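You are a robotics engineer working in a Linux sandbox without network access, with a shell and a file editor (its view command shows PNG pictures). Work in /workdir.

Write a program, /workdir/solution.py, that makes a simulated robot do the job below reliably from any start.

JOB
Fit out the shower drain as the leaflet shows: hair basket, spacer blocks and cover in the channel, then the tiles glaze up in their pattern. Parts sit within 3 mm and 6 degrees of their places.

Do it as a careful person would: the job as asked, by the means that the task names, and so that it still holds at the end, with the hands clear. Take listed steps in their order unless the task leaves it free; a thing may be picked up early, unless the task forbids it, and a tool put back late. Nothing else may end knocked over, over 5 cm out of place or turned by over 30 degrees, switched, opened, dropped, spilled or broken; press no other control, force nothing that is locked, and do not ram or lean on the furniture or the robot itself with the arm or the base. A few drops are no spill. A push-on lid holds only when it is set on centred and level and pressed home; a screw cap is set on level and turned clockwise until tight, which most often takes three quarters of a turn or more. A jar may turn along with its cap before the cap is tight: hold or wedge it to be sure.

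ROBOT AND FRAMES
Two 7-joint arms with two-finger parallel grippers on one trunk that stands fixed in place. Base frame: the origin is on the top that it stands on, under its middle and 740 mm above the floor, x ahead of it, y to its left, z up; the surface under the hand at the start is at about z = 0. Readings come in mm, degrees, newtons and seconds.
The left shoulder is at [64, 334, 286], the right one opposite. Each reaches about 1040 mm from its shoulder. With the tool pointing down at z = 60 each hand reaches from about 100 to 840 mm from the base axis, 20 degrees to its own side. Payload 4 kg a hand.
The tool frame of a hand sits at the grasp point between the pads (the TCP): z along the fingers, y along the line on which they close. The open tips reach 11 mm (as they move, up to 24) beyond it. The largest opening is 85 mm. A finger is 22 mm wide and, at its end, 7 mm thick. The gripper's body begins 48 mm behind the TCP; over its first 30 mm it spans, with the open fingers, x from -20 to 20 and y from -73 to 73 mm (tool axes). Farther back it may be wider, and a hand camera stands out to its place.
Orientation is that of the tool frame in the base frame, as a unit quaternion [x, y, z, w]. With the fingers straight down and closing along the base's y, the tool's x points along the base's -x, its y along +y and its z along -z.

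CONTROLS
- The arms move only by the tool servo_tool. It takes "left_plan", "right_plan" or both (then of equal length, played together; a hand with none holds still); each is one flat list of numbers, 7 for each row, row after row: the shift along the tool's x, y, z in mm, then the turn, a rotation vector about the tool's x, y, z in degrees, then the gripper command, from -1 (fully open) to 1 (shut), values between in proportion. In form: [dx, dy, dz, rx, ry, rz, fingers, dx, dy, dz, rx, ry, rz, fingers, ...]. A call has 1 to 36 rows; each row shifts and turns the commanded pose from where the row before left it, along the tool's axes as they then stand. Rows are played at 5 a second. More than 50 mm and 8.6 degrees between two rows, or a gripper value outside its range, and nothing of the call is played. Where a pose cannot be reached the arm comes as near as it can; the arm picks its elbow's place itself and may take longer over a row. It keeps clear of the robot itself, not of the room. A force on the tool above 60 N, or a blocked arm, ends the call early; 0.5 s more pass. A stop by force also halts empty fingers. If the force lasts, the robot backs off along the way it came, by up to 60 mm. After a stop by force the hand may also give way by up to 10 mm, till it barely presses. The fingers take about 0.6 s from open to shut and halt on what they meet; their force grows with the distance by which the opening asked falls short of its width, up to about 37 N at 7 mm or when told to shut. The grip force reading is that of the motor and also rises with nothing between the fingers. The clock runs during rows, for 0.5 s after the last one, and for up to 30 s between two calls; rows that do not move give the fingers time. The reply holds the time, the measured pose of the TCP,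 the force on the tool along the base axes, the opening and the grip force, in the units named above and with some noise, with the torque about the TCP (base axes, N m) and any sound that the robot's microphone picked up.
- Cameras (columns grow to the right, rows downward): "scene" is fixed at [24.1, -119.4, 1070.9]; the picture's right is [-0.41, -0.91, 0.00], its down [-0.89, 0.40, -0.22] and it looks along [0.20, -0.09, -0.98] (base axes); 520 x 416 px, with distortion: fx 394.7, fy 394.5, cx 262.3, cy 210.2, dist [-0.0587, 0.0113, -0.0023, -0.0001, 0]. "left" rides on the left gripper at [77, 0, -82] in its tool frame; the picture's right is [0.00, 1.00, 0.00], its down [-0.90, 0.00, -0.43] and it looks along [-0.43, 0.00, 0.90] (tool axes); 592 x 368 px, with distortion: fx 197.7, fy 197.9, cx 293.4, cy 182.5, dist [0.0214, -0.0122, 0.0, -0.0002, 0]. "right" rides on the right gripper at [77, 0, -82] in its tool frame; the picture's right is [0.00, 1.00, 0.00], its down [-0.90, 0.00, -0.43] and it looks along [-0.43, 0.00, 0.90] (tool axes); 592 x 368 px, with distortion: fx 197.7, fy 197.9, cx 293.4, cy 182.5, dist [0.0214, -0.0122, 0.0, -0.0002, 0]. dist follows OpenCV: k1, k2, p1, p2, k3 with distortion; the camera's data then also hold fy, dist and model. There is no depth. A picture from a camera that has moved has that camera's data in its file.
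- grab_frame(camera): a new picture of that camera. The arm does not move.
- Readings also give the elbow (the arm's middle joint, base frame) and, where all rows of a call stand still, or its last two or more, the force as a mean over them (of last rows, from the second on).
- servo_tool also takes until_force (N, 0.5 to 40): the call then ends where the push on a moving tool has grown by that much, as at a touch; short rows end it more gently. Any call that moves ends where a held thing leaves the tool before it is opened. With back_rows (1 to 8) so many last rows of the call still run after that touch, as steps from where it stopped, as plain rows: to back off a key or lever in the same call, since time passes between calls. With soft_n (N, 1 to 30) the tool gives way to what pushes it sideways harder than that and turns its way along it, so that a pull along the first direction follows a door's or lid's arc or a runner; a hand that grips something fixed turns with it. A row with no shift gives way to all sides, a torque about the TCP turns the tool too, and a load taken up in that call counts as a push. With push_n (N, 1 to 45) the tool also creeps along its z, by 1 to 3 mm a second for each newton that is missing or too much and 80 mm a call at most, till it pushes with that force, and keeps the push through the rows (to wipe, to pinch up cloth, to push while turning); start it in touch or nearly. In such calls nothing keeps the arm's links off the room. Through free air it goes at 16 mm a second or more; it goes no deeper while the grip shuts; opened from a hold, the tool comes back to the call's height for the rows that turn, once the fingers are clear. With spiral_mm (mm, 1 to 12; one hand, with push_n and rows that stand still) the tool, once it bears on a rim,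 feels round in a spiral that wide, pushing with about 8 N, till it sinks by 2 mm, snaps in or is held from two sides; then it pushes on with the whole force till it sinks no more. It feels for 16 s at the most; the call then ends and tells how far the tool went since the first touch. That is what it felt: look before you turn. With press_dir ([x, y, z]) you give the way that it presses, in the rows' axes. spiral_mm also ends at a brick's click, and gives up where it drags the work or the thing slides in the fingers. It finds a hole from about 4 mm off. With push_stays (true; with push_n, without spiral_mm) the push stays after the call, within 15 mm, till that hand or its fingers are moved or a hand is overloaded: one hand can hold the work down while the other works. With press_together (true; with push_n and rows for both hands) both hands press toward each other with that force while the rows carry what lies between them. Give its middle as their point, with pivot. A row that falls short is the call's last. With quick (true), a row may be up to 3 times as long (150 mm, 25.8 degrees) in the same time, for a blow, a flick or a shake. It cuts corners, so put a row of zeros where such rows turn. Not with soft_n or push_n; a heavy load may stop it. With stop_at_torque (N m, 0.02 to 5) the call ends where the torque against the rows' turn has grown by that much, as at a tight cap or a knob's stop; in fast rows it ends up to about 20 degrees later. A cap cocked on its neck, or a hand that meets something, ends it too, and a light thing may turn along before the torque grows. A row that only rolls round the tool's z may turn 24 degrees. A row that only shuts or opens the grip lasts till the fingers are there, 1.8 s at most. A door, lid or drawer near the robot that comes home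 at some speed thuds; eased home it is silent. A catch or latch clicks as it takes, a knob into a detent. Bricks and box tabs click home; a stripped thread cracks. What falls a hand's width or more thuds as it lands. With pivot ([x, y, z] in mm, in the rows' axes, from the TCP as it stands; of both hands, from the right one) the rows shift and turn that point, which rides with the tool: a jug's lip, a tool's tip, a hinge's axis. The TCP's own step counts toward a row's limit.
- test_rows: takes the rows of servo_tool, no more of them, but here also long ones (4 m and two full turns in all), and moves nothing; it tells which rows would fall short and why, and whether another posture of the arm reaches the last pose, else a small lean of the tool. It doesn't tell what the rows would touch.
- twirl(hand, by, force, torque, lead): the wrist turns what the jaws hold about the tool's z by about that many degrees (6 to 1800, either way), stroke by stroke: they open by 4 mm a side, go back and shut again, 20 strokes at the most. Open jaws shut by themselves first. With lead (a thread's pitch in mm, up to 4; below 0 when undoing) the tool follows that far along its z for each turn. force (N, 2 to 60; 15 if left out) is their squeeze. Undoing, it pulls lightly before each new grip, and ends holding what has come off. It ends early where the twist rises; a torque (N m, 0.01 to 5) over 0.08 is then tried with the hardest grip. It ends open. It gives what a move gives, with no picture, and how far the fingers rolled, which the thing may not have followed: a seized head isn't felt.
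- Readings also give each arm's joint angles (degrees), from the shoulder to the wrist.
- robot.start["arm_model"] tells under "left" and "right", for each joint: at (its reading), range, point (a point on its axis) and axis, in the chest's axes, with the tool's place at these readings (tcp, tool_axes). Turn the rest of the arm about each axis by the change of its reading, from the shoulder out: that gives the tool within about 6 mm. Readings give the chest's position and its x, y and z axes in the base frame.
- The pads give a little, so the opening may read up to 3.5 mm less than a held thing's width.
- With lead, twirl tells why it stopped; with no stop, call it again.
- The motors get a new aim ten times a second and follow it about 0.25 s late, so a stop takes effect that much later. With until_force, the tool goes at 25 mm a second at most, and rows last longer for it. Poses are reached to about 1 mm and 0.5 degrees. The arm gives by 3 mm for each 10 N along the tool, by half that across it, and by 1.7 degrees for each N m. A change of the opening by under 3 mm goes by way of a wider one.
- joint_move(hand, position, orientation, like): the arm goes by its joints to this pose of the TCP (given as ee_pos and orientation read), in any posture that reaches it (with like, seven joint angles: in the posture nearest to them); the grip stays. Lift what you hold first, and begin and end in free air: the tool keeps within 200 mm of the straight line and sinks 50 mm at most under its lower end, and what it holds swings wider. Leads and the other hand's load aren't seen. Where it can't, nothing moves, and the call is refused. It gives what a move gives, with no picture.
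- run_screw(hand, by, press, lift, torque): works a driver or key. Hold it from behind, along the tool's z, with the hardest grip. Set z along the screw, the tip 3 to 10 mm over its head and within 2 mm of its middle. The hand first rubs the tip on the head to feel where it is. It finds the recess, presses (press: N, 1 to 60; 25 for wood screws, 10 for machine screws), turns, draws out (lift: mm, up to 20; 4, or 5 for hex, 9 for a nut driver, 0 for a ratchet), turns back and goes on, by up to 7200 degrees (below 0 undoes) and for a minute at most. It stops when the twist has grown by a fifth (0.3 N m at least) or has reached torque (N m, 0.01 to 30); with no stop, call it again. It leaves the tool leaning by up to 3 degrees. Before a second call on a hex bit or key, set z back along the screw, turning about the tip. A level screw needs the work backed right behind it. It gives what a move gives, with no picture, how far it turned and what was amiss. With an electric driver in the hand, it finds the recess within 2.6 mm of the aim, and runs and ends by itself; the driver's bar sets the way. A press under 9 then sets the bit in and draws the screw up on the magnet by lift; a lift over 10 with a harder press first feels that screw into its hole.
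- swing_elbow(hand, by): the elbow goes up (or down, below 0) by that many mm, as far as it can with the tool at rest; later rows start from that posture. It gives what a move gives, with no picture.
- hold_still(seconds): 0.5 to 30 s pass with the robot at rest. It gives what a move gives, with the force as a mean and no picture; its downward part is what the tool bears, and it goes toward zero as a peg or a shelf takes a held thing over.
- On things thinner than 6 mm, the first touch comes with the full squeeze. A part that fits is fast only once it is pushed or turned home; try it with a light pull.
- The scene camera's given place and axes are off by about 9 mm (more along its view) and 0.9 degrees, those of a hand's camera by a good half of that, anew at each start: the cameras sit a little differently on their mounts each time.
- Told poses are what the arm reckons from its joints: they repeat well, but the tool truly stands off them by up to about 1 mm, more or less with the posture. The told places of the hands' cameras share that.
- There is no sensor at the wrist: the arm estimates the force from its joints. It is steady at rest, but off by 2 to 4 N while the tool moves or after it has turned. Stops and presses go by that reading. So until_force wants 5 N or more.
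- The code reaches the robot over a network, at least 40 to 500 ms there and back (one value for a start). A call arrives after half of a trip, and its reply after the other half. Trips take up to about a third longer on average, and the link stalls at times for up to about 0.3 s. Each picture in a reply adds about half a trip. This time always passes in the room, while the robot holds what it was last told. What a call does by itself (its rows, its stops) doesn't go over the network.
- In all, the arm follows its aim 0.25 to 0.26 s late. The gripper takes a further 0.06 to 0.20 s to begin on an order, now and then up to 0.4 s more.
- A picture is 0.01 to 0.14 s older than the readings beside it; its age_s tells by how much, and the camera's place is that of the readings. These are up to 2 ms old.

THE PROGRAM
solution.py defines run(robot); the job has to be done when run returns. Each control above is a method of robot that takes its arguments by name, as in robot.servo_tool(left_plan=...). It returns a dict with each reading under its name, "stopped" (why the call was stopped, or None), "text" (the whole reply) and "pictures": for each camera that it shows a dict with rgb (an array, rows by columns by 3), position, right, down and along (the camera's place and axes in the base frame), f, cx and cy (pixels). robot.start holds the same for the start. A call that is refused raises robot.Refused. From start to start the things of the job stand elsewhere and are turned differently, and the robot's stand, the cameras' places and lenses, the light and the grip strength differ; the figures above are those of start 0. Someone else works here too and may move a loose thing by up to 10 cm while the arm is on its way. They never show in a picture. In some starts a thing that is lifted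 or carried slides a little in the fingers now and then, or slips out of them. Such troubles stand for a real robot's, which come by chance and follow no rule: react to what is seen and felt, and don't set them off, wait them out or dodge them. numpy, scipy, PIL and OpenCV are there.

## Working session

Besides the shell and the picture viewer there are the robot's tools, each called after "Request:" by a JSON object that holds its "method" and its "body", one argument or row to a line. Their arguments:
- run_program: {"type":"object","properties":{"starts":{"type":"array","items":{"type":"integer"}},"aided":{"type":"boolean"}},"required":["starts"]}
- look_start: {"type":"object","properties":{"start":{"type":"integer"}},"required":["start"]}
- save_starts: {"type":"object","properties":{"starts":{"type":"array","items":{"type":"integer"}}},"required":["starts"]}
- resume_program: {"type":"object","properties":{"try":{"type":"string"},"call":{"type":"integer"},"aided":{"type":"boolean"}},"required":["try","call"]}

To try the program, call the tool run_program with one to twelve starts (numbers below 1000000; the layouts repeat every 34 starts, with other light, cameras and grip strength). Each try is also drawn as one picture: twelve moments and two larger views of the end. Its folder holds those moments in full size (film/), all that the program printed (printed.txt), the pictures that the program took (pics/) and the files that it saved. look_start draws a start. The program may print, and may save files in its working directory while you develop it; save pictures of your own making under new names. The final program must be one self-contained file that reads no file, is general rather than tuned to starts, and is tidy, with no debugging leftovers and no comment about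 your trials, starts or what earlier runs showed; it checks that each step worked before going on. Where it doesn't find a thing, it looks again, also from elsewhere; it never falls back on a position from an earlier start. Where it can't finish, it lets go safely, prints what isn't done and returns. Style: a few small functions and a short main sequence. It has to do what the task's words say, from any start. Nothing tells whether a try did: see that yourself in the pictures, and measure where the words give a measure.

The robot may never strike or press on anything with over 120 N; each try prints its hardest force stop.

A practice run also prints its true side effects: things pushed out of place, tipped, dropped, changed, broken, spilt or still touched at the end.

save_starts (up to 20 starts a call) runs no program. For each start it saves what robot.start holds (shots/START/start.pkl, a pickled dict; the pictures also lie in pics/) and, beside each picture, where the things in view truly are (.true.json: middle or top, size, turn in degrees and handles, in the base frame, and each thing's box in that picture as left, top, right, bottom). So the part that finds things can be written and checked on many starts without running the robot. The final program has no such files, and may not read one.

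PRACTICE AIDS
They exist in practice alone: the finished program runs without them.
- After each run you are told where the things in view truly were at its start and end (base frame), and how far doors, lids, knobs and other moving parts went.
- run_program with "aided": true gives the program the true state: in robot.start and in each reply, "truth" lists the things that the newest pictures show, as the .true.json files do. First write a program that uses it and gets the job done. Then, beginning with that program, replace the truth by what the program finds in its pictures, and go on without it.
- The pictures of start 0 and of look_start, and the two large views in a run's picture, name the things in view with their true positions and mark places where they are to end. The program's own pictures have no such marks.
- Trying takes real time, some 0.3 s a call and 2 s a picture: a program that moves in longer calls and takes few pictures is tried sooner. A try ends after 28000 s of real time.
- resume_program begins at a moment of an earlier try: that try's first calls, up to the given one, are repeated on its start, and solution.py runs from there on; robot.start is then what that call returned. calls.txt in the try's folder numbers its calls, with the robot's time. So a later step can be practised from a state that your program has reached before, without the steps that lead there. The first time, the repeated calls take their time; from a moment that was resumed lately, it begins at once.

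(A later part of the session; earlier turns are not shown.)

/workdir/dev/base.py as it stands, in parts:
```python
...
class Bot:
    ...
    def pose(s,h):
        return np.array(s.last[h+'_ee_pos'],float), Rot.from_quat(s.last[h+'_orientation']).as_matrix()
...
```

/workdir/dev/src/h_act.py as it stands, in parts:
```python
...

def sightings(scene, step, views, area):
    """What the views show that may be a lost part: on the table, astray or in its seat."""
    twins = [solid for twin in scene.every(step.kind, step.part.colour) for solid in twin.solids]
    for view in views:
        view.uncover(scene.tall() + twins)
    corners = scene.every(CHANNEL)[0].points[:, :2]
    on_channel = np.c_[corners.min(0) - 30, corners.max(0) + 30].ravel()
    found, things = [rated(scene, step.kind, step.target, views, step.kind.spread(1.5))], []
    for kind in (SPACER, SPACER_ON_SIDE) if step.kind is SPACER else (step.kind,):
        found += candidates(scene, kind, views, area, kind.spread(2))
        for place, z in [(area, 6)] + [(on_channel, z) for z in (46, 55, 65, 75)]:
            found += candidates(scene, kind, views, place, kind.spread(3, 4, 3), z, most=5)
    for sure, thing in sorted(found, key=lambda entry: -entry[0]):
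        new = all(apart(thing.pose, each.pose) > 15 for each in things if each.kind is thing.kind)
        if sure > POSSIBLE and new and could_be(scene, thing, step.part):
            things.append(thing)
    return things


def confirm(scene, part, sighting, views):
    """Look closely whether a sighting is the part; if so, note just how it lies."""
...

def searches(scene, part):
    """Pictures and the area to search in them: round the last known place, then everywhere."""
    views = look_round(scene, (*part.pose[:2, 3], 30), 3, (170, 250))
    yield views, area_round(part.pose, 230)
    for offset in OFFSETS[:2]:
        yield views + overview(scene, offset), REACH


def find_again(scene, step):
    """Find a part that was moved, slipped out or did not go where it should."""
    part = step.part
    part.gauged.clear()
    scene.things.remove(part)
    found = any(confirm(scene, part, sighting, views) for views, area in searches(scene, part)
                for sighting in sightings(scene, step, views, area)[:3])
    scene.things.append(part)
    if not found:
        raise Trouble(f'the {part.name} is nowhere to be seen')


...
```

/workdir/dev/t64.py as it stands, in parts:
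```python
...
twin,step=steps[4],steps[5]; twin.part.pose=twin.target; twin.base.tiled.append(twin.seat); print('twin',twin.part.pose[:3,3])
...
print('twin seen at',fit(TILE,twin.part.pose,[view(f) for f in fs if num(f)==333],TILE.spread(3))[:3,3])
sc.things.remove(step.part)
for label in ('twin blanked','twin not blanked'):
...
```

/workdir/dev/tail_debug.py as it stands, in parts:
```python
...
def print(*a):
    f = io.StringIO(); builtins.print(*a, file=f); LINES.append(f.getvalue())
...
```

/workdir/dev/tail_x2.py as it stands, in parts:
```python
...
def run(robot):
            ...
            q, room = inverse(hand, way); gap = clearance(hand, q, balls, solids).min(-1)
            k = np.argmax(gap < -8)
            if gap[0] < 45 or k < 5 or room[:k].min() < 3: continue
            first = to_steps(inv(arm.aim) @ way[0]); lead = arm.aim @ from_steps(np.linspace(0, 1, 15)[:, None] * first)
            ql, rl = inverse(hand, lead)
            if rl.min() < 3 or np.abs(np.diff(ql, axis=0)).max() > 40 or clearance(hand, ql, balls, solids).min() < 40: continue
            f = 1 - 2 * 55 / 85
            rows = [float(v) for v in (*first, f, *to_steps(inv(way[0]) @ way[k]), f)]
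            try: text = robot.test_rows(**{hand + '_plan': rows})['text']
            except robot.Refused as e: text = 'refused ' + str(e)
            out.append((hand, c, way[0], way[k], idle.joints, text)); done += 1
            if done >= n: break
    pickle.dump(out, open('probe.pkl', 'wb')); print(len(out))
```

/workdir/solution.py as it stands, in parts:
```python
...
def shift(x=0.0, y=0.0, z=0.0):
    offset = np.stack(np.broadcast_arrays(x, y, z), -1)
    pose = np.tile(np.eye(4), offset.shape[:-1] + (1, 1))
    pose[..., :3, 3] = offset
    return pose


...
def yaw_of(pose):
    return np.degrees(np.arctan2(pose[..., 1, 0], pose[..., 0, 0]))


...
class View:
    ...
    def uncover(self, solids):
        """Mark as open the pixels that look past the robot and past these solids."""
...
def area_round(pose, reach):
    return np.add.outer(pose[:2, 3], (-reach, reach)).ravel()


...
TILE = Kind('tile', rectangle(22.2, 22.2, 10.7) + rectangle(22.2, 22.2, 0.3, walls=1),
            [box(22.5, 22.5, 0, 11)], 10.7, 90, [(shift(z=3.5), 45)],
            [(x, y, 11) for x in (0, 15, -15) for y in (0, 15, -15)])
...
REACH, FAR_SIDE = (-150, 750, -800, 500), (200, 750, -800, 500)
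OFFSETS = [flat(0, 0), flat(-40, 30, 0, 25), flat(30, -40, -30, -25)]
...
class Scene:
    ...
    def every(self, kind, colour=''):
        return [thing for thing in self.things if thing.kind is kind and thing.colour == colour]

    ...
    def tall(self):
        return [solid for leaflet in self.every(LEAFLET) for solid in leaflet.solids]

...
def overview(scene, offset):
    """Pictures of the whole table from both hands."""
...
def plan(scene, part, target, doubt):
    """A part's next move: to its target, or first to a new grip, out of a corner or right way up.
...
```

View /workdir/dev/b.png

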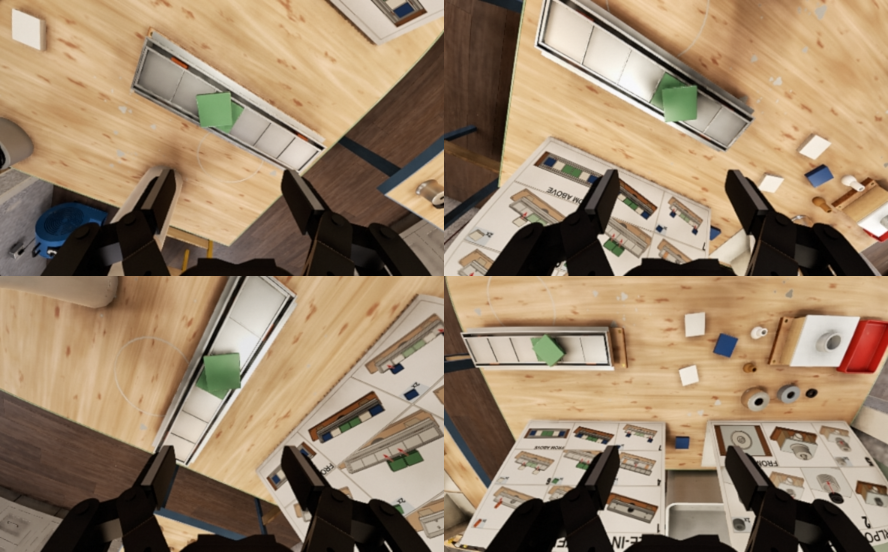

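```bash
cd /workdir; cp -r dev/src dev/src_028; python3 - <<'EOF'
def sub(f, a, b):
    s=open(f).read(); assert s.count(a)==1,(f,a,s.count(a)); open(f,'w').write(s.replace(a,b))
H='dev/src/h_act.py'
sub(H,'''def sightings(scene, step, views, area):
    """What the views show that may be a lost part: on the table, astray or in its seat."""
    twins = [solid for twin in scene.every(step.kind, step.part.colour) for solid in twin.solids]
    for view in views:
        view.uncover(scene.tall() + twins)
''','''def sightings(scene, step, views, area, blanked):
    """What the views show that may be a lost part: on the table, astray or in its seat."""
    for view in views:
        view.uncover(scene.tall() + blanked)
''')
sub(H,'''def searches(scene, part):
    """Pictures and the area to search in them: round the last known place, then everywhere."""
    views = look_round(scene, (*part.pose[:2, 3], 30), 3, (170, 250))
    yield views, area_round(part.pose, 230)
    for offset in OFFSETS[:2]:
        yield views + overview(scene, offset), REACH
''','''def searches(scene, step):
    """Pictures, where to search them and what to blank out: close by, everywhere, on its twin."""
    twins = [solid for twin in scene.every(step.kind, step.part.colour) for solid in twin.solids]
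    close_by = area_round(step.part.pose, 230)
    views = look_round(scene, (*step.part.pose[:2, 3], 30), 3, (170, 250))
    yield views, close_by, twins
    for offset in OFFSETS[:2]:
        yield views + overview(scene, offset), REACH, twins
    yield views, close_by, []
''')
sub(H,'''    found = any(confirm(scene, part, sighting, views) for views, area in searches(scene, part)
                for sighting in sightings(scene, step, views, area)[:3])
''','''    found = any(confirm(scene, part, sighting, views) for views, *where in searches(scene, step)
                for sighting in sightings(scene, step, views, *where)[:3])
''')
s=open('dev/t64.py').read(); s=s[:s.index("sc.things.remove(step.part)")]+'''
look_round=lambda *a,**k: list(near); overview=lambda *a: []
step.part.pose=shift(z=36)@step.target
find_again(sc,step); print('found',step.part.name,step.part.kind is TILE,step.part.pose[:3,3].round(1),yaw_of(step.part.pose).round(),step.part.pose[2,:3].round(2))
for _ in range(2):
    w=plan(sc,step.part,step.target,1); print(w.action,w.hand,round(w.cost,1),w.goal[:3,3].round()); step.part.pose=w.goal
'''
open('dev/t65.py','w').write(s)
EOF
dev/build.sh; awk 'length>100' solution.py | wc -l; python3 dev/t65.py; cp solution.py dev/solution_029.py
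```

```text
1570 solution.py
0
twin [ 295.  -358.5   64. ]
twin seen at [ 296.12 -356.88   64.  ]
found green tile True [ 297.2 -343.5   75.1] 35.0 [0.03 0.01 1.  ]
set down left 7.4 [ 280. -130.    0.]
seat right 2.9 [ 295. -408.   64.]
```

```bash
cd /workdir; cmp solution.py dev/solution_029.py && echo same; diff dev/solution_028.py solution.py; wc -l solution.py; python3 -m pyflakes solution.py 2>/dev/null; cat dev/t63.py
```

```text
same
1208c1208
< def sightings(scene, step, views, area):
---
> def sightings(scene, step, views, area, blanked):
1210d1209
<     twins = [solid for twin in scene.every(step.kind, step.part.colour) for solid in twin.solids]
1212c1211
<         view.uncover(scene.tall() + twins)
---
>         view.uncover(scene.tall() + blanked)
1245,1248c1244,1249
< def searches(scene, part):
<     """Pictures and the area to search in them: round the last known place, then everywhere."""
<     views = look_round(scene, (*part.pose[:2, 3], 30), 3, (170, 250))
<     yield views, area_round(part.pose, 230)
---
> def searches(scene, step):
>     """Pictures, where to search them and what to blank out: close by, everywhere, on its twin."""
>     twins = [solid for twin in scene.every(step.kind, step.part.colour) for solid in twin.solids]
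>     close_by = area_round(step.part.pose, 230)
>     views = look_round(scene, (*step.part.pose[:2, 3], 30), 3, (170, 250))
>     yield views, close_by, twins
1250c1251,1252
<         yield views + overview(scene, offset), REACH
---
>         yield views + overview(scene, offset), REACH, twins
>     yield views, close_by, []
1258,1259c1260,1261
<     found = any(confirm(scene, part, sighting, views) for views, area in searches(scene, part)
<                 for sighting in sightings(scene, step, views, area)[:3])
---
>     found = any(confirm(scene, part, sighting, views) for views, *where in searches(scene, step)
>                 for sighting in sightings(scene, step, views, *where)[:3])
1570 solution.py
import glob,json,re,cv2,numpy as np
C={5001:(195,-183),5004:(245,-283),5010:(295,-483),5011:(295,-483),5013:(245,-333),5014:(295,-383),5019:(295,-383),5022:(245,-283),5023:(295,-383),5025:(295,-483),5026:(295,-483),5028:(245,-283)}
tiles=[]
for s,c in C.items():
    d=f'runs/027_start{s}'; best=(-1,None,None)
    for f in sorted(glob.glob(d+'/pics/*.png')):
        if 'scene' in f: continue
        j=json.load(open(f[:-4]+'.json')); j=j.get('camera',j) if isinstance(j.get('camera'),dict) else j
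        im=cv2.imread(f); Y,X=np.meshgrid(np.arange(-170,170,.6),np.arange(-50,50,.6))
        P=np.stack([X+c[0],Y+c[1],0*X+58],-1)-j['position']; z=P@np.array(j['along'])
        if z.min()<20: continue
        u=j['cx']+j['f']*(P@np.array(j['right']))/z; v=j['cy']+j['f']*(P@np.array(j['down']))/z
        w=cv2.remap(im,np.float32(u),np.float32(v),cv2.INTER_LINEAR); b,g,r=np.moveaxis(w.astype(float),-1,0)
        o=(r>1.55*g)&(r>2.6*b)&(r>90)&(abs(X)<28)
        sc=min(o[abs(Y-110)<14].sum(),o[abs(Y+110)<14].sum())/(z.mean()**.3)
        if sc>best[0]: best=(sc,w,f)
    w=best[1].copy(); cv2.putText(w,f'{s} {best[2][-13:-4]}',(4,14),0,.5,(0,255,255),1); tiles.append(w)
    seq=''.join({'servo_tool':'s','joint_move':'j','grab_frame':'G','hold_still':'H'}[l.split()[-1]] for l in open(d+'/calls.txt') if l.split()[-1] in('servo_tool','joint_move','grab_frame','hold_still'))
    hs=[(m.start(),len(m[0])) for m in re.finditer('H+',seq)]
    print(s,[(p,n,re.sub('j+','j',seq[p-48:p])) for p,n in hs[1:]])
cv2.imwrite('dev/a.png',np.vstack([np.hstack(tiles[i:i+2]) for i in range(0,12,2)]))
```

Request:
{"method": "run_program", "body": {
  "starts": [6049,7001,7005,7008,7012,7015,7019,7022,7026,7030,7033],
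  "aided": false
}}

```text
start 6049: the program ran to its end; ended at 1423 s after 655 calls; force stops 0; side effects: none; picture: runs/029_start6049/film.png
truly, at the start (base frame, mm): hair basket middle [95.0, -47.0, 23.0], turned 1.0 degrees; spacer block middle [325.0, -112.0, 7.0], turned -55.0 degrees; spacer block middle [155.0, 35.0, 7.0], turned -140.0 degrees; drain cover middle [443.0, -365.0, 4.0], turned -85.0 degrees; blue mosaic tile middle [288.0, 43.0, 6.0], turned -16.0 degrees; white mosaic tile middle [243.0, -37.0, 6.0], turned 96.0 degrees; green mosaic tile middle [431.0, -112.0, 6.0], turned -88.0 degrees; green mosaic tile middle [238.0, -140.0, 6.0], turned -125.0 degrees; white mosaic tile middle [360.0, -42.0, 6.0], turned 17.0 degrees; blue mosaic tile middle [582.0, -48.0, 6.0], turned -90.0 degrees; drain leaflet middle [596.0, -316.0, 133.0], turned -91.0 degrees; chrome trim ring middle [425.0, 147.0, 17.0], turned -90.0 degrees; furred jet nozzle middle [340.0, 112.0, 18.0], turned -90.0 degrees; jet leaflet middle [594.0, 237.0, 133.0], turned -90.0 degrees; white jet nozzle middle [260.0, 112.0, 18.0], turned -90.0 degrees; retainer nut middle [410.0, 237.0, 11.0], turned -90.0 degrees
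truly, at the end (base frame, mm): spacer block middle [296.0, -494.0, 53.0], turned -90.0 degrees; spacer block middle [296.0, -273.0, 53.0], turned -90.0 degrees; drain cover middle [294.0, -384.0, 64.0], turned -90.0 degrees; blue mosaic tile middle [293.0, -505.0, 70.0], turned 180.0 degrees; white mosaic tile middle [295.0, -311.0, 70.0], turned 90.0 degrees; green mosaic tile middle [295.0, -360.0, 70.0], turned -90.0 degrees; green mosaic tile middle [295.0, -408.0, 70.0], turned 90.0 degrees; white mosaic tile middle [294.0, -457.0, 70.0], turned -90.0 degrees; blue mosaic tile middle [295.0, -262.0, 70.0], turned -90.0 degrees; retainer nut middle [410.0, 237.0, 11.0], turned -90.0 degrees; jet leaflet middle [594.0, 237.0, 133.0], turned -90.0 degrees; chrome trim ring middle [425.0, 147.0, 17.0], turned -90.0 degrees; furred jet nozzle middle [340.0, 112.0, 18.0], turned -90.0 degrees; white jet nozzle middle [260.0, 112.0, 18.0], turned -90.0 degrees

start 7001: the program ran to its end; ended at 486 s after 214 calls; force stops 0; side effects: none; picture: runs/029_start7001/film.png
truly, at the start (base frame, mm): hair basket middle [95.0, -47.0, 23.0], turned 1.0 degrees; spacer block middle [325.0, -112.0, 7.0], turned -55.0 degrees; spacer block middle [155.0, 35.0, 7.0], turned -140.0 degrees; drain cover middle [443.0, -365.0, 4.0], turned -85.0 degrees; blue mosaic tile middle [288.0, 43.0, 6.0], turned -16.0 degrees; white mosaic tile middle [243.0, -37.0, 6.0], turned 96.0 degrees; green mosaic tile middle [431.0, -112.0, 6.0], turned -88.0 degrees; green mosaic tile middle [238.0, -140.0, 6.0], turned -125.0 degrees; white mosaic tile middle [360.0, -42.0, 6.0], turned 17.0 degrees; blue mosaic tile middle [582.0, -48.0, 6.0], turned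 -90.0 degrees; drain leaflet middle [596.0, -316.0, 133.0], turned -91.0 degrees; jet leaflet middle [594.0, 237.0, 133.0], turned -90.0 degrees; chrome trim ring middle [425.0, 147.0, 17.0], turned -90.0 degrees; furred jet nozzle middle [340.0, 112.0, 18.0], turned -90.0 degrees; retainer nut middle [410.0, 237.0, 11.0], turned -90.0 degrees; white jet nozzle middle [260.0, 112.0, 18.0], turned -90.0 degrees
truly, at the end (base frame, mm): hair basket middle [300.0, -383.0, 57.0], turned 162.0 degrees; spacer block middle [325.0, -112.0, 7.0], turned -55.0 degrees; spacer block middle [155.0, 35.0, 7.0], turned -140.0 degrees; drain cover middle [443.0, -365.0, 4.0], turned -85.0 degrees; blue mosaic tile middle [288.0, 43.0, 6.0], turned -16.0 degrees; white mosaic tile middle [243.0, -37.0, 6.0], turned 96.0 degrees; green mosaic tile middle [431.0, -112.0, 6.0], turned -88.0 degrees; green mosaic tile middle [238.0, -140.0, 6.0], turned -125.0 degrees; white mosaic tile middle [360.0, -42.0, 6.0], turned 17.0 degrees; blue mosaic tile middle [582.0, -48.0, 6.0], turned -90.0 degrees; retainer nut middle [410.0, 237.0, 11.0], turned -90.0 degrees; seat ring middle [410.0, 307.0, 5.0], turned -90.0 degrees; red scrap tray middle [290.0, 389.0, 13.0], turned -90.0 degrees; jet leaflet middle [594.0, 237.0, 133.0], turned -90.0 degrees; chrome trim ring middle [425.0, 147.0, 17.0], turned -90.0 degrees; furred jet nozzle middle [340.0, 112.0, 18.0], turned -90.0 degrees
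Stopped: the hair basket is nowhere to be seen. Not done: hair basket, orange spacer block, orange spacer block, cover, green tile, green tile, white tile, white tile, blue tile, blue tile.

start 7005: the program ran to its end; ended at 1362 s after 653 calls; force stops 0; side effects: none; picture: runs/029_start7005/film.png
truly, at the start (base frame, mm): hair basket middle [211.0, -81.0, 23.0], turned -35.0 degrees; spacer block middle [194.0, -355.0, 7.0], turned -9.0 degrees; spacer block middle [176.0, -213.0, 7.0], turned 12.0 degrees; drain cover middle [420.0, -399.0, 4.0], turned -93.0 degrees; blue mosaic tile middle [259.0, -160.0, 6.0], turned 118.0 degrees; white mosaic tile middle [496.0, -30.0, 6.0], turned -72.0 degrees; green mosaic tile middle [407.0, -147.0, 6.0], turned 84.0 degrees; green mosaic tile middle [388.0, -51.0, 6.0], turned 13.0 degrees; white mosaic tile middle [422.0, 35.0, 6.0], turned 180.0 degrees; blue mosaic tile middle [266.0, 49.0, 6.0], turned 110.0 degrees; tall trim bell middle [370.0, -905.0, 18.0], turned -90.0 degrees; drain leaflet middle [574.0, -306.0, 133.0], turned -92.0 degrees; red cartridge middle [520.0, -920.0, 35.0], turned -90.0 degrees; lift rod middle [625.0, -920.0, 65.0], turned -90.0 degrees; blue cartridge middle [575.0, -920.0, 35.0], turned -90.0 degrees; chrome trim ring middle [425.0, 147.0, 17.0], turned -90.0 degrees
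truly, at the end (base frame, mm): spacer block middle [296.0, -494.0, 53.0], turned -90.0 degrees; spacer block middle [295.0, -274.0, 53.0], turned 90.0 degrees; drain cover middle [294.0, -383.0, 64.0], turned -90.0 degrees; blue mosaic tile middle [294.0, -260.0, 70.0], turned 90.0 degrees; white mosaic tile middle [295.0, -310.0, 70.0], turned 89.0 degrees; green mosaic tile middle [295.0, -359.0, 70.0], turned 89.0 degrees; green mosaic tile middle [294.0, -408.0, 70.0], turned -90.0 degrees; white mosaic tile middle [294.0, -456.0, 70.0], turned 90.0 degrees; blue mosaic tile middle [295.0, -505.0, 70.0], turned 0.0 degrees; retainer nut middle [410.0, 237.0, 11.0], turned -90.0 degrees; seat ring middle [410.0, 307.0, 5.0], turned -90.0 degrees; red scrap tray middle [290.0, 389.0, 13.0], turned -90.0 degrees; jet leaflet middle [594.0, 237.0, 133.0], turned -90.0 degrees; chrome trim ring middle [425.0, 147.0, 17.0], turned -90.0 degrees; furred jet nozzle middle [340.0, 112.0, 18.0], turned -90.0 degrees; white jet nozzle middle [260.0, 112.0, 18.0], turned -90.0 degrees

start 7008: the program ran to its end; ended at 1317 s after 682 calls; force stops 0; side effects: none; picture: runs/029_start7008/film.png
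truly, at the start (base frame, mm): hair basket middle [285.0, -223.0, 23.0], turned -164.0 degrees; spacer block middle [342.0, -150.0, 7.0], turned 88.0 degrees; spacer block middle [40.0, -225.0, 7.0], turned 97.0 degrees; drain cover middle [408.0, -441.0, 4.0], turned -96.0 degrees; blue mosaic tile middle [345.0, -55.0, 6.0], turned 32.0 degrees; white mosaic tile middle [170.0, -331.0, 6.0], turned -70.0 degrees; green mosaic tile middle [219.0, -138.0, 6.0], turned 142.0 degrees; green mosaic tile middle [143.0, -496.0, 6.0], turned 64.0 degrees; white mosaic tile middle [381.0, -241.0, 6.0], turned 152.0 degrees; blue mosaic tile middle [451.0, -161.0, 6.0], turned 8.0 degrees; drain leaflet middle [569.0, -427.0, 133.0], turned -90.0 degrees; chrome trim ring middle [425.0, 47.0, 17.0], turned -90.0 degrees; jet leaflet middle [594.0, 137.0, 133.0], turned -90.0 degrees; furred jet nozzle middle [340.0, 12.0, 18.0], turned -90.0 degrees; retainer nut middle [410.0, 137.0, 11.0], turned -90.0 degrees; white jet nozzle middle [260.0, 12.0, 18.0], turned -90.0 degrees
truly, at the end (base frame, mm): spacer block middle [296.0, -373.0, 53.0], turned 90.0 degrees; drain cover middle [294.0, -483.0, 64.0], turned -90.0 degrees; blue mosaic tile middle [295.0, -361.0, 70.0], turned 0.0 degrees; white mosaic tile middle [294.0, -557.0, 70.0], turned 90.0 degrees; green mosaic tile middle [294.0, -508.0, 70.0], turned 0.0 degrees; green mosaic tile middle [294.0, -459.0, 70.0], turned 0.0 degrees; white mosaic tile middle [295.0, -409.0, 70.0], turned -180.0 degrees; blue mosaic tile middle [293.0, -606.0, 70.0], turned 180.0 degrees; red scrap tray middle [290.0, 289.0, 13.0], turned -90.0 degrees; seat ring middle [410.0, 207.0, 5.0], turned -90.0 degrees; retainer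 nut middle [410.0, 137.0, 11.0], turned -90.0 degrees; jet leaflet middle [594.0, 137.0, 133.0], turned -90.0 degrees

start 7012: the program ran to its end; ended at 1057 s after 524 calls; force stops 0; side effects: none; picture: runs/029_start7012/film.png
truly, at the start (base frame, mm): hair basket middle [59.0, -104.0, 23.0], turned 168.0 degrees; spacer block middle [144.0, -90.0, 7.0], turned -159.0 degrees; spacer block middle [179.0, -173.0, 7.0], turned -58.0 degrees; drain cover middle [403.0, -401.0, 4.0], turned -92.0 degrees; blue mosaic tile middle [253.0, -101.0, 6.0], turned -49.0 degrees; white mosaic tile middle [191.0, -369.0, 6.0], turned -26.0 degrees; green mosaic tile middle [341.0, -87.0, 6.0], turned 164.0 degrees; green mosaic tile middle [395.0, -162.0, 6.0], turned -87.0 degrees; white mosaic tile middle [486.0, -51.0, 6.0], turned -4.0 degrees; blue mosaic tile middle [287.0, 48.0, 6.0], turned -161.0 degrees; drain leaflet middle [579.0, -348.0, 133.0], turned -94.0 degrees; chrome trim ring middle [425.0, 147.0, 17.0], turned -90.0 degrees; furred jet nozzle middle [340.0, 112.0, 18.0], turned -90.0 degrees; jet leaflet middle [594.0, 237.0, 133.0], turned -90.0 degrees; lift rod middle [625.0, -920.0, 65.0], turned -90.0 degrees; tall trim bell middle [370.0, -905.0, 18.0], turned -90.0 degrees
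truly, at the end (base frame, mm): spacer block middle [294.0, -273.0, 53.0], turned -90.0 degrees; drain cover middle [295.0, -384.0, 64.0], turned -90.0 degrees; blue mosaic tile middle [296.0, -262.0, 70.0], turned -90.0 degrees; white mosaic tile middle [296.0, -311.0, 70.0], turned -1.0 degrees; green mosaic tile middle [295.0, -408.0, 70.0], turned 90.0 degrees; green mosaic tile middle [296.0, -359.0, 70.0], turned -90.0 degrees; white mosaic tile middle [296.0, -458.0, 70.0], turned -90.0 degrees; blue mosaic tile middle [295.0, -506.0, 70.0], turned 90.0 degrees; retainer nut middle [410.0, 237.0, 11.0], turned -90.0 degrees; seat ring middle [410.0, 307.0, 5.0], turned -90.0 degrees; red scrap tray middle [290.0, 389.0, 13.0], turned -90.0 degrees; jet leaflet middle [594.0, 237.0, 133.0], turned -90.0 degrees; chrome trim ring middle [425.0, 147.0, 17.0], turned -90.0 degrees; furred jet nozzle middle [340.0, 112.0, 18.0], turned -90.0 degrees; white jet nozzle middle [260.0, 112.0, 18.0], turned -90.0 degrees

start 7015: the program ran to its end; ended at 1527 s after 778 calls; force stops 0; side effects: none; picture: runs/029_start7015/film.png
truly, at the start (base frame, mm): hair basket middle [205.0, -83.0, 23.0], turned 154.0 degrees; spacer block middle [377.0, -152.0, 7.0], turned 82.0 degrees; spacer block middle [174.0, -168.0, 7.0], turned -173.0 degrees; drain cover middle [391.0, -360.0, 4.0], turned 91.0 degrees; blue mosaic tile middle [379.0, 47.0, 6.0], turned 140.0 degrees; white mosaic tile middle [208.0, 6.0, 6.0], turned -5.0 degrees; green mosaic tile middle [396.0, -94.0, 6.0], turned -171.0 degrees; green mosaic tile middle [320.0, -77.0, 6.0], turned -22.0 degrees; white mosaic tile middle [91.0, -126.0, 6.0], turned 84.0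 degrees; blue mosaic tile middle [554.0, -31.0, 6.0], turned -48.0 degrees; drain leaflet middle [546.0, -359.0, 133.0], turned -89.0 degrees; chrome trim ring middle [425.0, 147.0, 17.0], turned -90.0 degrees; furred jet nozzle middle [340.0, 112.0, 18.0], turned -90.0 degrees; jet leaflet middle [594.0, 237.0, 133.0], turned -90.0 degrees; white jet nozzle middle [260.0, 112.0, 18.0], turned -90.0 degrees; retainer nut middle [410.0, 237.0, 11.0], turned -90.0 degrees
truly, at the end (base frame, mm): spacer block middle [295.0, -274.0, 53.0], turned 90.0 degrees; spacer block middle [296.0, -494.0, 53.0], turned 90.0 degrees; drain cover middle [295.0, -383.0, 64.0], turned 90.0 degrees; blue mosaic tile middle [295.0, -506.0, 70.0], turned 180.0 degrees; white mosaic tile middle [295.0, -311.0, 70.0], turned 0.0 degrees; green mosaic tile middle [295.0, -359.0, 70.0], turned -179.0 degrees; green mosaic tile middle [294.0, -408.0, 70.0], turned 180.0 degrees; white mosaic tile middle [296.0, -457.0, 70.0], turned -180.0 degrees; blue mosaic tile middle [295.0, -262.0, 70.0], turned 0.0 degrees; retainer nut middle [410.0, 237.0, 11.0], turned -90.0 degrees; seat ring middle [410.0, 307.0, 5.0], turned -90.0 degrees; red scrap tray middle [290.0, 389.0, 13.0], turned -90.0 degrees; jet leaflet middle [594.0, 237.0, 133.0], turned -90.0 degrees; chrome trim ring middle [425.0, 147.0, 17.0], turned -90.0 degrees; furred jet nozzle middle [340.0, 112.0, 18.0], turned -90.0 degrees; white jet nozzle middle [260.0, 112.0, 18.0], turned -90.0 degrees

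start 7019: the program ran to its end; ended at 1095 s after 518 calls; force stops 0; side effects: none; picture: runs/029_start7019/film.png
truly, at the start (base frame, mm): hair basket middle [236.0, 12.0, 23.0], turned -180.0 degrees; spacer block middle [365.0, -29.0, 7.0], turned -58.0 degrees; spacer block middle [141.0, -215.0, 7.0], turned 145.0 degrees; drain cover middle [365.0, -302.0, 4.0], turned -96.0 degrees; blue mosaic tile middle [309.0, 82.0, 6.0], turned 23.0 degrees; white mosaic tile middle [129.0, 96.0, 6.0], turned -68.0 degrees; green mosaic tile middle [370.0, -104.0, 6.0], turned 37.0 degrees; green mosaic tile middle [105.0, -41.0, 6.0], turned 123.0 degrees; white mosaic tile middle [252.0, -100.0, 6.0], turned 117.0 degrees; blue mosaic tile middle [391.0, 67.0, 6.0], turned -42.0 degrees; drain leaflet middle [531.0, -262.0, 133.0], turned -88.0 degrees; jet leaflet middle [544.0, 287.0, 133.0], turned -90.0 degrees; chrome trim ring middle [375.0, 197.0, 17.0], turned -90.0 degrees; furred jet nozzle middle [290.0, 162.0, 18.0], turned -90.0 degrees; retainer nut middle [360.0, 287.0, 11.0], turned -90.0 degrees
truly, at the end (base frame, mm): spacer block middle [246.0, -224.0, 53.0], turned -90.0 degrees; spacer block middle [246.0, -444.0, 53.0], turned 89.0 degrees; drain cover middle [245.0, -334.0, 64.0], turned -90.0 degrees; blue mosaic tile middle [247.0, -456.0, 70.0], turned -90.0 degrees; white mosaic tile middle [246.0, -261.0, 70.0], turned -90.0 degrees; green mosaic tile middle [246.0, -310.0, 70.0], turned 0.0 degrees; green mosaic tile middle [246.0, -358.0, 70.0], turned -90.0 degrees; white mosaic tile middle [247.0, -407.0, 70.0], turned 91.0 degrees; blue mosaic tile middle [246.0, -211.0, 70.0], turned -90.0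 degrees; jet leaflet middle [544.0, 287.0, 133.0], turned -90.0 degrees; retainer nut middle [360.0, 287.0, 11.0], turned -90.0 degrees; chrome trim ring middle [375.0, 197.0, 17.0], turned -90.0 degrees; furred jet nozzle middle [290.0, 162.0, 18.0], turned -90.0 degrees; red scrap tray middle [240.0, 439.0, 13.0], turned -90.0 degrees; white jet nozzle middle [210.0, 162.0, 18.0], turned -90.0 degrees; tall trim bell middle [320.0, -855.0, 18.0], turned -90.0 degrees

start 7022: the program ran to its end; ended at 1097 s after 598 calls; force stops 0; side effects: none; picture: runs/029_start7022/film.png
truly, at the start (base frame, mm): hair basket middle [142.0, -80.0, 23.0], turned 53.0 degrees; spacer block middle [398.0, -182.0, 7.0], turned -103.0 degrees; spacer block middle [192.0, -441.0, 7.0], turned -58.0 degrees; drain cover middle [403.0, -386.0, 4.0], turned -96.0 degrees; blue mosaic tile middle [302.0, 44.0, 6.0], turned -22.0 degrees; white mosaic tile middle [283.0, -55.0, 6.0], turned 61.0 degrees; green mosaic tile middle [369.0, -111.0, 6.0], turned 76.0 degrees; green mosaic tile middle [147.0, -170.0, 6.0], turned 99.0 degrees; white mosaic tile middle [3.0, -103.0, 6.0], turned -159.0 degrees; blue mosaic tile middle [392.0, 39.0, 6.0], turned 15.0 degrees; drain leaflet middle [580.0, -302.0, 133.0], turned -88.0 degrees; chrome trim ring middle [425.0, 147.0, 17.0], turned -90.0 degrees; jet leaflet middle [594.0, 237.0, 133.0], turned -90.0 degrees; furred jet nozzle middle [340.0, 112.0, 18.0], turned -90.0 degrees; tall trim bell middle [370.0, -905.0, 18.0], turned -90.0 degrees; white jet nozzle middle [260.0, 112.0, 18.0], turned -90.0 degrees
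truly, at the end (base frame, mm): spacer block middle [295.0, -273.0, 53.0], turned -90.0 degrees; spacer block middle [296.0, -494.0, 53.0], turned -90.0 degrees; drain cover middle [295.0, -384.0, 64.0], turned -90.0 degrees; blue mosaic tile middle [295.0, -261.0, 70.0], turned -90.0 degrees; white mosaic tile middle [296.0, -310.0, 70.0], turned 89.0 degrees; green mosaic tile middle [295.0, -408.0, 70.0], turned 0.0 degrees; green mosaic tile middle [296.0, -360.0, 70.0], turned 90.0 degrees; white mosaic tile middle [294.0, -457.0, 70.0], turned 90.0 degrees; blue mosaic tile middle [294.0, -506.0, 70.0], turned -90.0 degrees; retainer nut middle [410.0, 237.0, 11.0], turned -90.0 degrees; red scrap tray middle [290.0, 389.0, 13.0], turned -90.0 degrees; jet leaflet middle [594.0, 237.0, 133.0], turned -90.0 degrees; chrome trim ring middle [425.0, 147.0, 17.0], turned -90.0 degrees; furred jet nozzle middle [340.0, 112.0, 18.0], turned -90.0 degrees; white jet nozzle middle [260.0, 112.0, 18.0], turned -90.0 degrees

start 7026: the program ran to its end; ended at 1476 s after 663 calls; force stops 0; side effects: none; picture: runs/029_start7026/film.png
truly, at the start (base frame, mm): hair basket middle [99.0, -140.0, 23.0], turned -126.0 degrees; spacer block middle [187.0, -75.0, 7.0], turned -46.0 degrees; spacer block middle [166.0, -316.0, 7.0], turned 49.0 degrees; drain cover middle [399.0, -375.0, 4.0], turned 91.0 degrees; blue mosaic tile middle [274.0, -123.0, 6.0], turned -166.0 degrees; white mosaic tile middle [405.0, 48.0, 6.0], turned 72.0 degrees; green mosaic tile middle [409.0, -165.0, 6.0], turned 113.0 degrees; green mosaic tile middle [290.0, -36.0, 6.0], turned 53.0 degrees; white mosaic tile middle [422.0, -73.0, 6.0], turned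 -4.0 degrees; blue mosaic tile middle [225.0, 48.0, 6.0], turned -10.0 degrees; drain leaflet middle [575.0, -307.0, 133.0], turned -91.0 degrees; chrome trim ring middle [425.0, 147.0, 17.0], turned -90.0 degrees; furred jet nozzle middle [340.0, 112.0, 18.0], turned -90.0 degrees; tall trim bell middle [370.0, -905.0, 18.0], turned -90.0 degrees; jet leaflet middle [594.0, 237.0, 133.0], turned -90.0 degrees; red cartridge middle [520.0, -920.0, 35.0], turned -90.0 degrees
truly, at the end (base frame, mm): spacer block middle [296.0, -494.0, 53.0], turned -90.0 degrees; drain cover middle [295.0, -382.0, 64.0], turned 90.0 degrees; blue mosaic tile middle [294.0, -505.0, 70.0], turned 90.0 degrees; white mosaic tile middle [295.0, -309.0, 70.0], turned -1.0 degrees; green mosaic tile middle [295.0, -359.0, 70.0], turned 90.0 degrees; green mosaic tile middle [295.0, -407.0, 70.0], turned -90.0 degrees; white mosaic tile middle [294.0, -456.0, 70.0], turned 180.0 degrees; blue mosaic tile middle [296.0, -261.0, 70.0], turned -1.0 degrees; retainer nut middle [410.0, 237.0, 11.0], turned -90.0 degrees; seat ring middle [410.0, 307.0, 5.0], turned -90.0 degrees; red scrap tray middle [290.0, 389.0, 13.0], turned -90.0 degrees; jet leaflet middle [594.0, 237.0, 133.0], turned -90.0 degrees; chrome trim ring middle [425.0, 147.0, 17.0], turned -90.0 degrees; furred jet nozzle middle [340.0, 112.0, 18.0], turned -90.0 degrees; white jet nozzle middle [260.0, 112.0, 18.0], turned -90.0 degrees

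start 7030: the program ran to its end; ended at 949 s after 517 calls; force stops 0; side effects: none; picture: runs/029_start7030/film.png
truly, at the start (base frame, mm): hair basket middle [390.0, -140.0, 23.0], turned -165.0 degrees; spacer block middle [17.0, -198.0, 7.0], turned 176.0 degrees; spacer block middle [200.0, -375.0, 7.0], turned -2.0 degrees; drain cover middle [414.0, -473.0, 4.0], turned 102.0 degrees; blue mosaic tile middle [255.0, -169.0, 6.0], turned -46.0 degrees; white mosaic tile middle [145.0, -291.0, 6.0], turned 88.0 degrees; green mosaic tile middle [378.0, -55.0, 6.0], turned 28.0 degrees; green mosaic tile middle [306.0, -243.0, 6.0], turned 84.0 degrees; white mosaic tile middle [448.0, -234.0, 6.0], turned -21.0 degrees; blue mosaic tile middle [466.0, -113.0, 6.0], turned -175.0 degrees; chrome trim ring middle [425.0, 47.0, 17.0], turned -90.0 degrees; drain leaflet middle [597.0, -411.0, 133.0], turned -90.0 degrees; furred jet nozzle middle [340.0, 12.0, 18.0], turned -90.0 degrees; jet leaflet middle [594.0, 137.0, 133.0], turned -90.0 degrees; white jet nozzle middle [260.0, 12.0, 18.0], turned -90.0 degrees; retainer nut middle [410.0, 137.0, 11.0], turned -90.0 degrees
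truly, at the end (base frame, mm): spacer block middle [296.0, -373.0, 53.0], turned 90.0 degrees; spacer block middle [295.0, -594.0, 53.0], turned -90.0 degrees; drain cover middle [296.0, -483.0, 64.0], turned 90.0 degrees; blue mosaic tile middle [297.0, -361.0, 70.0], turned -91.0 degrees; white mosaic tile middle [295.0, -556.0, 70.0], turned 0.0 degrees; green mosaic tile middle [296.0, -458.0, 70.0], turned -90.0 degrees; green mosaic tile middle [296.0, -508.0, 70.0], turned 0.0 degrees; white mosaic tile middle [296.0, -409.0, 70.0], turned -90.0 degrees; blue mosaic tile middle [295.0, -605.0, 70.0], turned 0.0 degrees; red scrap tray middle [290.0, 289.0, 13.0], turned -90.0 degrees; seat ring middle [410.0, 207.0, 5.0], turned -90.0 degrees; retainer nut middle [410.0, 137.0, 11.0], turned -90.0 degrees; jet leaflet middle [594.0, 137.0, 133.0], turned -90.0 degrees

start 7033: the program ran to its end; ended at 1139 s after 601 calls; force stops 0; side effects: none; picture: runs/029_start7033/film.png
truly, at the start (base frame, mm): hair basket middle [52.0, -88.0, 23.0], turned 88.0 degrees; spacer block middle [290.0, -159.0, 7.0], turned 91.0 degrees; spacer block middle [156.0, -391.0, 7.0], turned -23.0 degrees; drain cover middle [450.0, -401.0, 4.0], turned -93.0 degrees; blue mosaic tile middle [129.0, -253.0, 6.0], turned 65.0 degrees; white mosaic tile middle [301.0, 41.0, 6.0], turned 37.0 degrees; green mosaic tile middle [363.0, -124.0, 6.0], turned 7.0 degrees; green mosaic tile middle [402.0, 33.0, 6.0], turned -45.0 degrees; white mosaic tile middle [201.0, -162.0, 6.0], turned 140.0 degrees; blue mosaic tile middle [512.0, -57.0, 6.0], turned -5.0 degrees; chrome trim ring middle [425.0, 147.0, 17.0], turned -90.0 degrees; drain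 leaflet middle [596.0, -344.0, 133.0], turned -90.0 degrees; furred jet nozzle middle [340.0, 112.0, 18.0], turned -90.0 degrees; jet leaflet middle [594.0, 237.0, 133.0], turned -90.0 degrees; white jet nozzle middle [260.0, 112.0, 18.0], turned -90.0 degrees; retainer nut middle [410.0, 237.0, 11.0], turned -90.0 degrees
truly, at the end (base frame, mm): drain cover middle [296.0, -384.0, 64.0], turned -90.0 degrees; blue mosaic tile middle [296.0, -506.0, 70.0], turned -180.0 degrees; white mosaic tile middle [296.0, -311.0, 70.0], turned 0.0 degrees; green mosaic tile middle [296.0, -360.0, 70.0], turned 0.0 degrees; green mosaic tile middle [295.0, -408.0, 70.0], turned -180.0 degrees; white mosaic tile middle [296.0, -456.0, 70.0], turned 0.0 degrees; blue mosaic tile middle [296.0, -261.0, 70.0], turned 0.0 degrees; retainer nut middle [410.0, 237.0, 11.0], turned -90.0 degrees; seat ring middle [410.0, 307.0, 5.0], turned -90.0 degrees; red scrap tray middle [290.0, 389.0, 13.0], turned -90.0 degrees; jet leaflet middle [594.0, 237.0, 133.0], turned -90.0 degrees; chrome trim ring middle [425.0, 147.0, 17.0], turned -90.0 degrees; furred jet nozzle middle [340.0, 112.0, 18.0], turned -90.0 degrees; white jet nozzle middle [260.0, 112.0, 18.0], turned -90.0 degrees
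```

```bash
cd /workdir; cat runs/029_start7001/printed.txt; awk '{printf "%s:%s:%s ", $1,$2,$NF}' runs/029_start7001/calls.txt | sed 's/servo_tool/s/g; s/joint_move/j/g; s/grab_frame/G/g; s/hold_still/H/g; s/test_rows/t/g' | head -c 5000; echo; head -3 runs/029_start7001/calls.txt; ls runs/029_start7001/pics | grep png | tr '\n' ' '; ls dev/src; grep -n "^def \|^class " solution.py | sed -n 60,140p
```

```text
Stopped: the hair basket is nowhere to be seen. Not done: hair basket, orange spacer block, orange spacer block, cover, green tile, green tile, white tile, white tile, blue tile, blue tile.
1:1.1:s 2:2.1:s 3:6.1:j 4:7.0:j 5:9.3:j 6:11.6:j 7:13.8:j 8:14.8:j 9:15.1:G 10:18.7:j 11:19.0:G 12:22.0:j 13:23.3:j 14:23.6:G 15:26.4:j 16:26.8:G 17:30.6:j 18:34.3:j 19:35.3:j 20:35.6:G 21:40.1:j 22:41.0:j 23:41.4:G 24:44.5:j 25:47.4:j 26:47.6:G 27:50.1:j 28:54.4:j 29:55.4:j 30:55.6:G 31:61.8:j 32:62.8:j 33:63.1:G 34:68.2:j 35:69.3:j 36:69.6:G 37:75.2:j 38:76.2:j 39:76.5:G 40:80.9:H 41:96.5:H 42:104.3:H 43:112.2:H 44:114.4:H 45:117.8:H 46:120.9:s 47:128.9:j 48:129.8:j 49:130.1:G 50:131.7:s 51:134.7:j 52:135.6:j 53:135.9:G 54:137.5:s 55:140.2:j 56:141.3:j 57:141.5:G 58:143.1:s 59:151.6:j 60:152.6:j 61:152.9:G 62:155.3:s 63:164.5:j 64:165.5:j 65:165.8:G 66:169.9:s 67:170.2:G 68:171.8:s 69:173.4:s 70:175.2:s 71:177.8:s 72:185.9:j 73:186.9:j 74:187.2:G 75:190.6:s 76:191.8:s 77:192.8:s 78:194.5:s 79:197.7:s 80:198.9:s 81:200.3:s 82:207.4:j 83:214.5:j 84:215.5:j 85:217.0:s 86:220.2:j 87:220.5:G 88:221.6:j 89:222.6:j 90:224.0:s 91:232.9:j 92:233.9:j 93:234.3:G 94:235.4:j 95:236.4:j 96:237.8:s 97:251.4:j 98:252.4:j 99:252.7:G 100:254.2:H 101:255.6:H 102:257.0:H 103:258.4:H 104:259.8:H 105:261.2:H 106:262.2:j 107:263.2:j 108:265.3:j 109:267.6:j 110:268.6:j 111:268.9:G 112:272.5:j 113:272.8:G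 114:275.7:j 115:277.1:j 116:277.4:G 117:280.3:j 118:280.6:G 119:284.4:j 120:288.1:j 121:289.1:j 122:289.4:G 123:293.9:j 124:294.9:j 125:295.2:G 126:298.2:j 127:301.3:j 128:301.6:G 129:304.0:j 130:308.2:j 131:308.5:G 132:314.5:j 133:315.5:j 134:315.9:G 135:321.1:j 136:322.0:j 137:322.3:G 138:327.8:j 139:328.1:G 140:329.6:H 141:331.7:H 142:333.5:H 143:334.8:H 144:336.3:H 145:337.6:H 146:348.8:j 147:349.8:j 148:351.2:s 149:354.7:j 150:358.2:j 151:359.2:j 152:359.6:G 153:360.8:j 154:361.7:j 155:363.1:s 156:371.7:j 157:372.7:j 158:373.0:G 159:374.2:j 160:375.1:j 161:376.5:s 162:389.8:j 163:390.9:j 164:391.2:G 165:392.4:j 166:393.4:j 167:395.8:j 168:396.8:j 169:397.4:G 170:400.9:j 171:401.1:G 172:403.9:j 173:404.9:j 174:405.3:G 175:408.3:j 176:410.2:j 177:410.5:G 178:414.4:j 179:418.1:j 180:419.1:j 181:419.3:G 182:424.6:j 183:425.5:j 184:425.8:G 185:429.4:j 186:432.8:j 187:433.1:G 188:435.7:j 189:436.6:j 190:438.9:j 191:440.5:j 192:440.8:G 193:444.3:j 194:447.7:j 195:447.9:G 196:453.0:j 197:454.0:j 198:454.3:G 199:455.8:H 200:457.9:H 201:459.7:H 202:461.0:H 203:462.5:H 204:463.9:H 205:465.3:H 206:466.8:H 207:468.1:H 208:469.6:H 209:471.0:H 210:472.4:H 211:482.5:j 212:483.5:j 213:484.6:j 214:485.7:j 
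1 1.1 s servo_tool
2 2.1 s servo_tool
3 6.1 s joint_move
000_left.png 000_right.png 000_scene.png 011_right.png 014_right.png 017_right.png 020_right.png 025_right.png 029_right.png 033_right.png 038_left.png 042_left.png 046_left.png 050_left.png 066_left.png 070_left.png 075_left.png 080_left.png 085_left.png 087_left.png 096_left.png 111_right.png 118_right.png 125_right.png 138_right.png 140_right.png 143_right.png 146_right.png 150_right.png 153_right.png 157_right.png 160_left.png 164_left.png 167_left.png 169_left.png 184_right.png 191_right.png 197_right.png 203_right.png 205_right.png 208_right.png 211_right.png 216_right.png 219_right.png 222_right.png 228_left.png 231_left.png 234_left.png a_geom.py
b_arm.py
c_route.py
d_view.py
e_model.py
ee_calib.py
f_scene.py
g_plan.py
h_act.py
933:class Way:
958:def on_table(pose):
962:def headroom(pose):
967:def awkwardness(scene, hand, tools, opening, solids):
981:def holds(grip, width, turns):
988:def efforts(scene, part, pose, turns, sway=0):
997:def obstacles(scene, part):
1001:def room_for(scene, part, pose):
1007:def free_spots(scene, part):
1014:def carry(action, kind, start, here, turns, goal, there, seats):
1024:def rolling(kind, height):
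1031:def turning(scene, part, pose, random):
1042:def pressing(axes, opening):
1048:def touches(scene, part):
1060:def drags(scene, part, onward, random):
1088:def plan(scene, part, target, doubt):
1133:class Step:
1157:def recognise(scene, thing, views, spread):
1168:def look_round(scene, centre, sides, distances, hands=tuple(SIDE)):
1190:def gauge(scene, thing, hand):
1203:def could_be(scene, thing, part):
1208:def sightings(scene, step, views, area, blanked):
1226:def confirm(scene, part, sighting, views):
1244:def searches(scene, step):
1255:def find_again(scene, step):
1276:def holding(arm, way):
1280:def meets(arm, goal, pace):
1294:def withdraw(arm, way):
1300:def approach(scene, arm, part, way):
1314:def drag(scene, arm, step, way):
1326:def close_on(arm, part, way):
1333:def take_hold(scene, arm, part, way):
1345:def check_grip(scene, arm, part, way):
1354:def hover(scene, arm, part, way, in_hand, goal):
1363:def lower(arm, pose, entry):
1371:def feel_home(arm, step, way, goal, in_hand):
1392:def put_down(scene, arm, step, way, in_hand):
1407:def let_go(arm, way, rise=25):
1414:def put_back(scene, arm, part, way, in_hand, origin):
1422:def lies_flat(arm, step, way):
1432:def carry_over(scene, arm, step, way):
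1453:def turn_over(scene, arm, step, way):
1474:def centre_cover(scene, step):
1490:def leaflet_steps(scene):
1503:def advance(scene, step, way):
1515:def fit_in(scene, step):
1536:def inspect(scene, steps):
1556:def run(robot):
```

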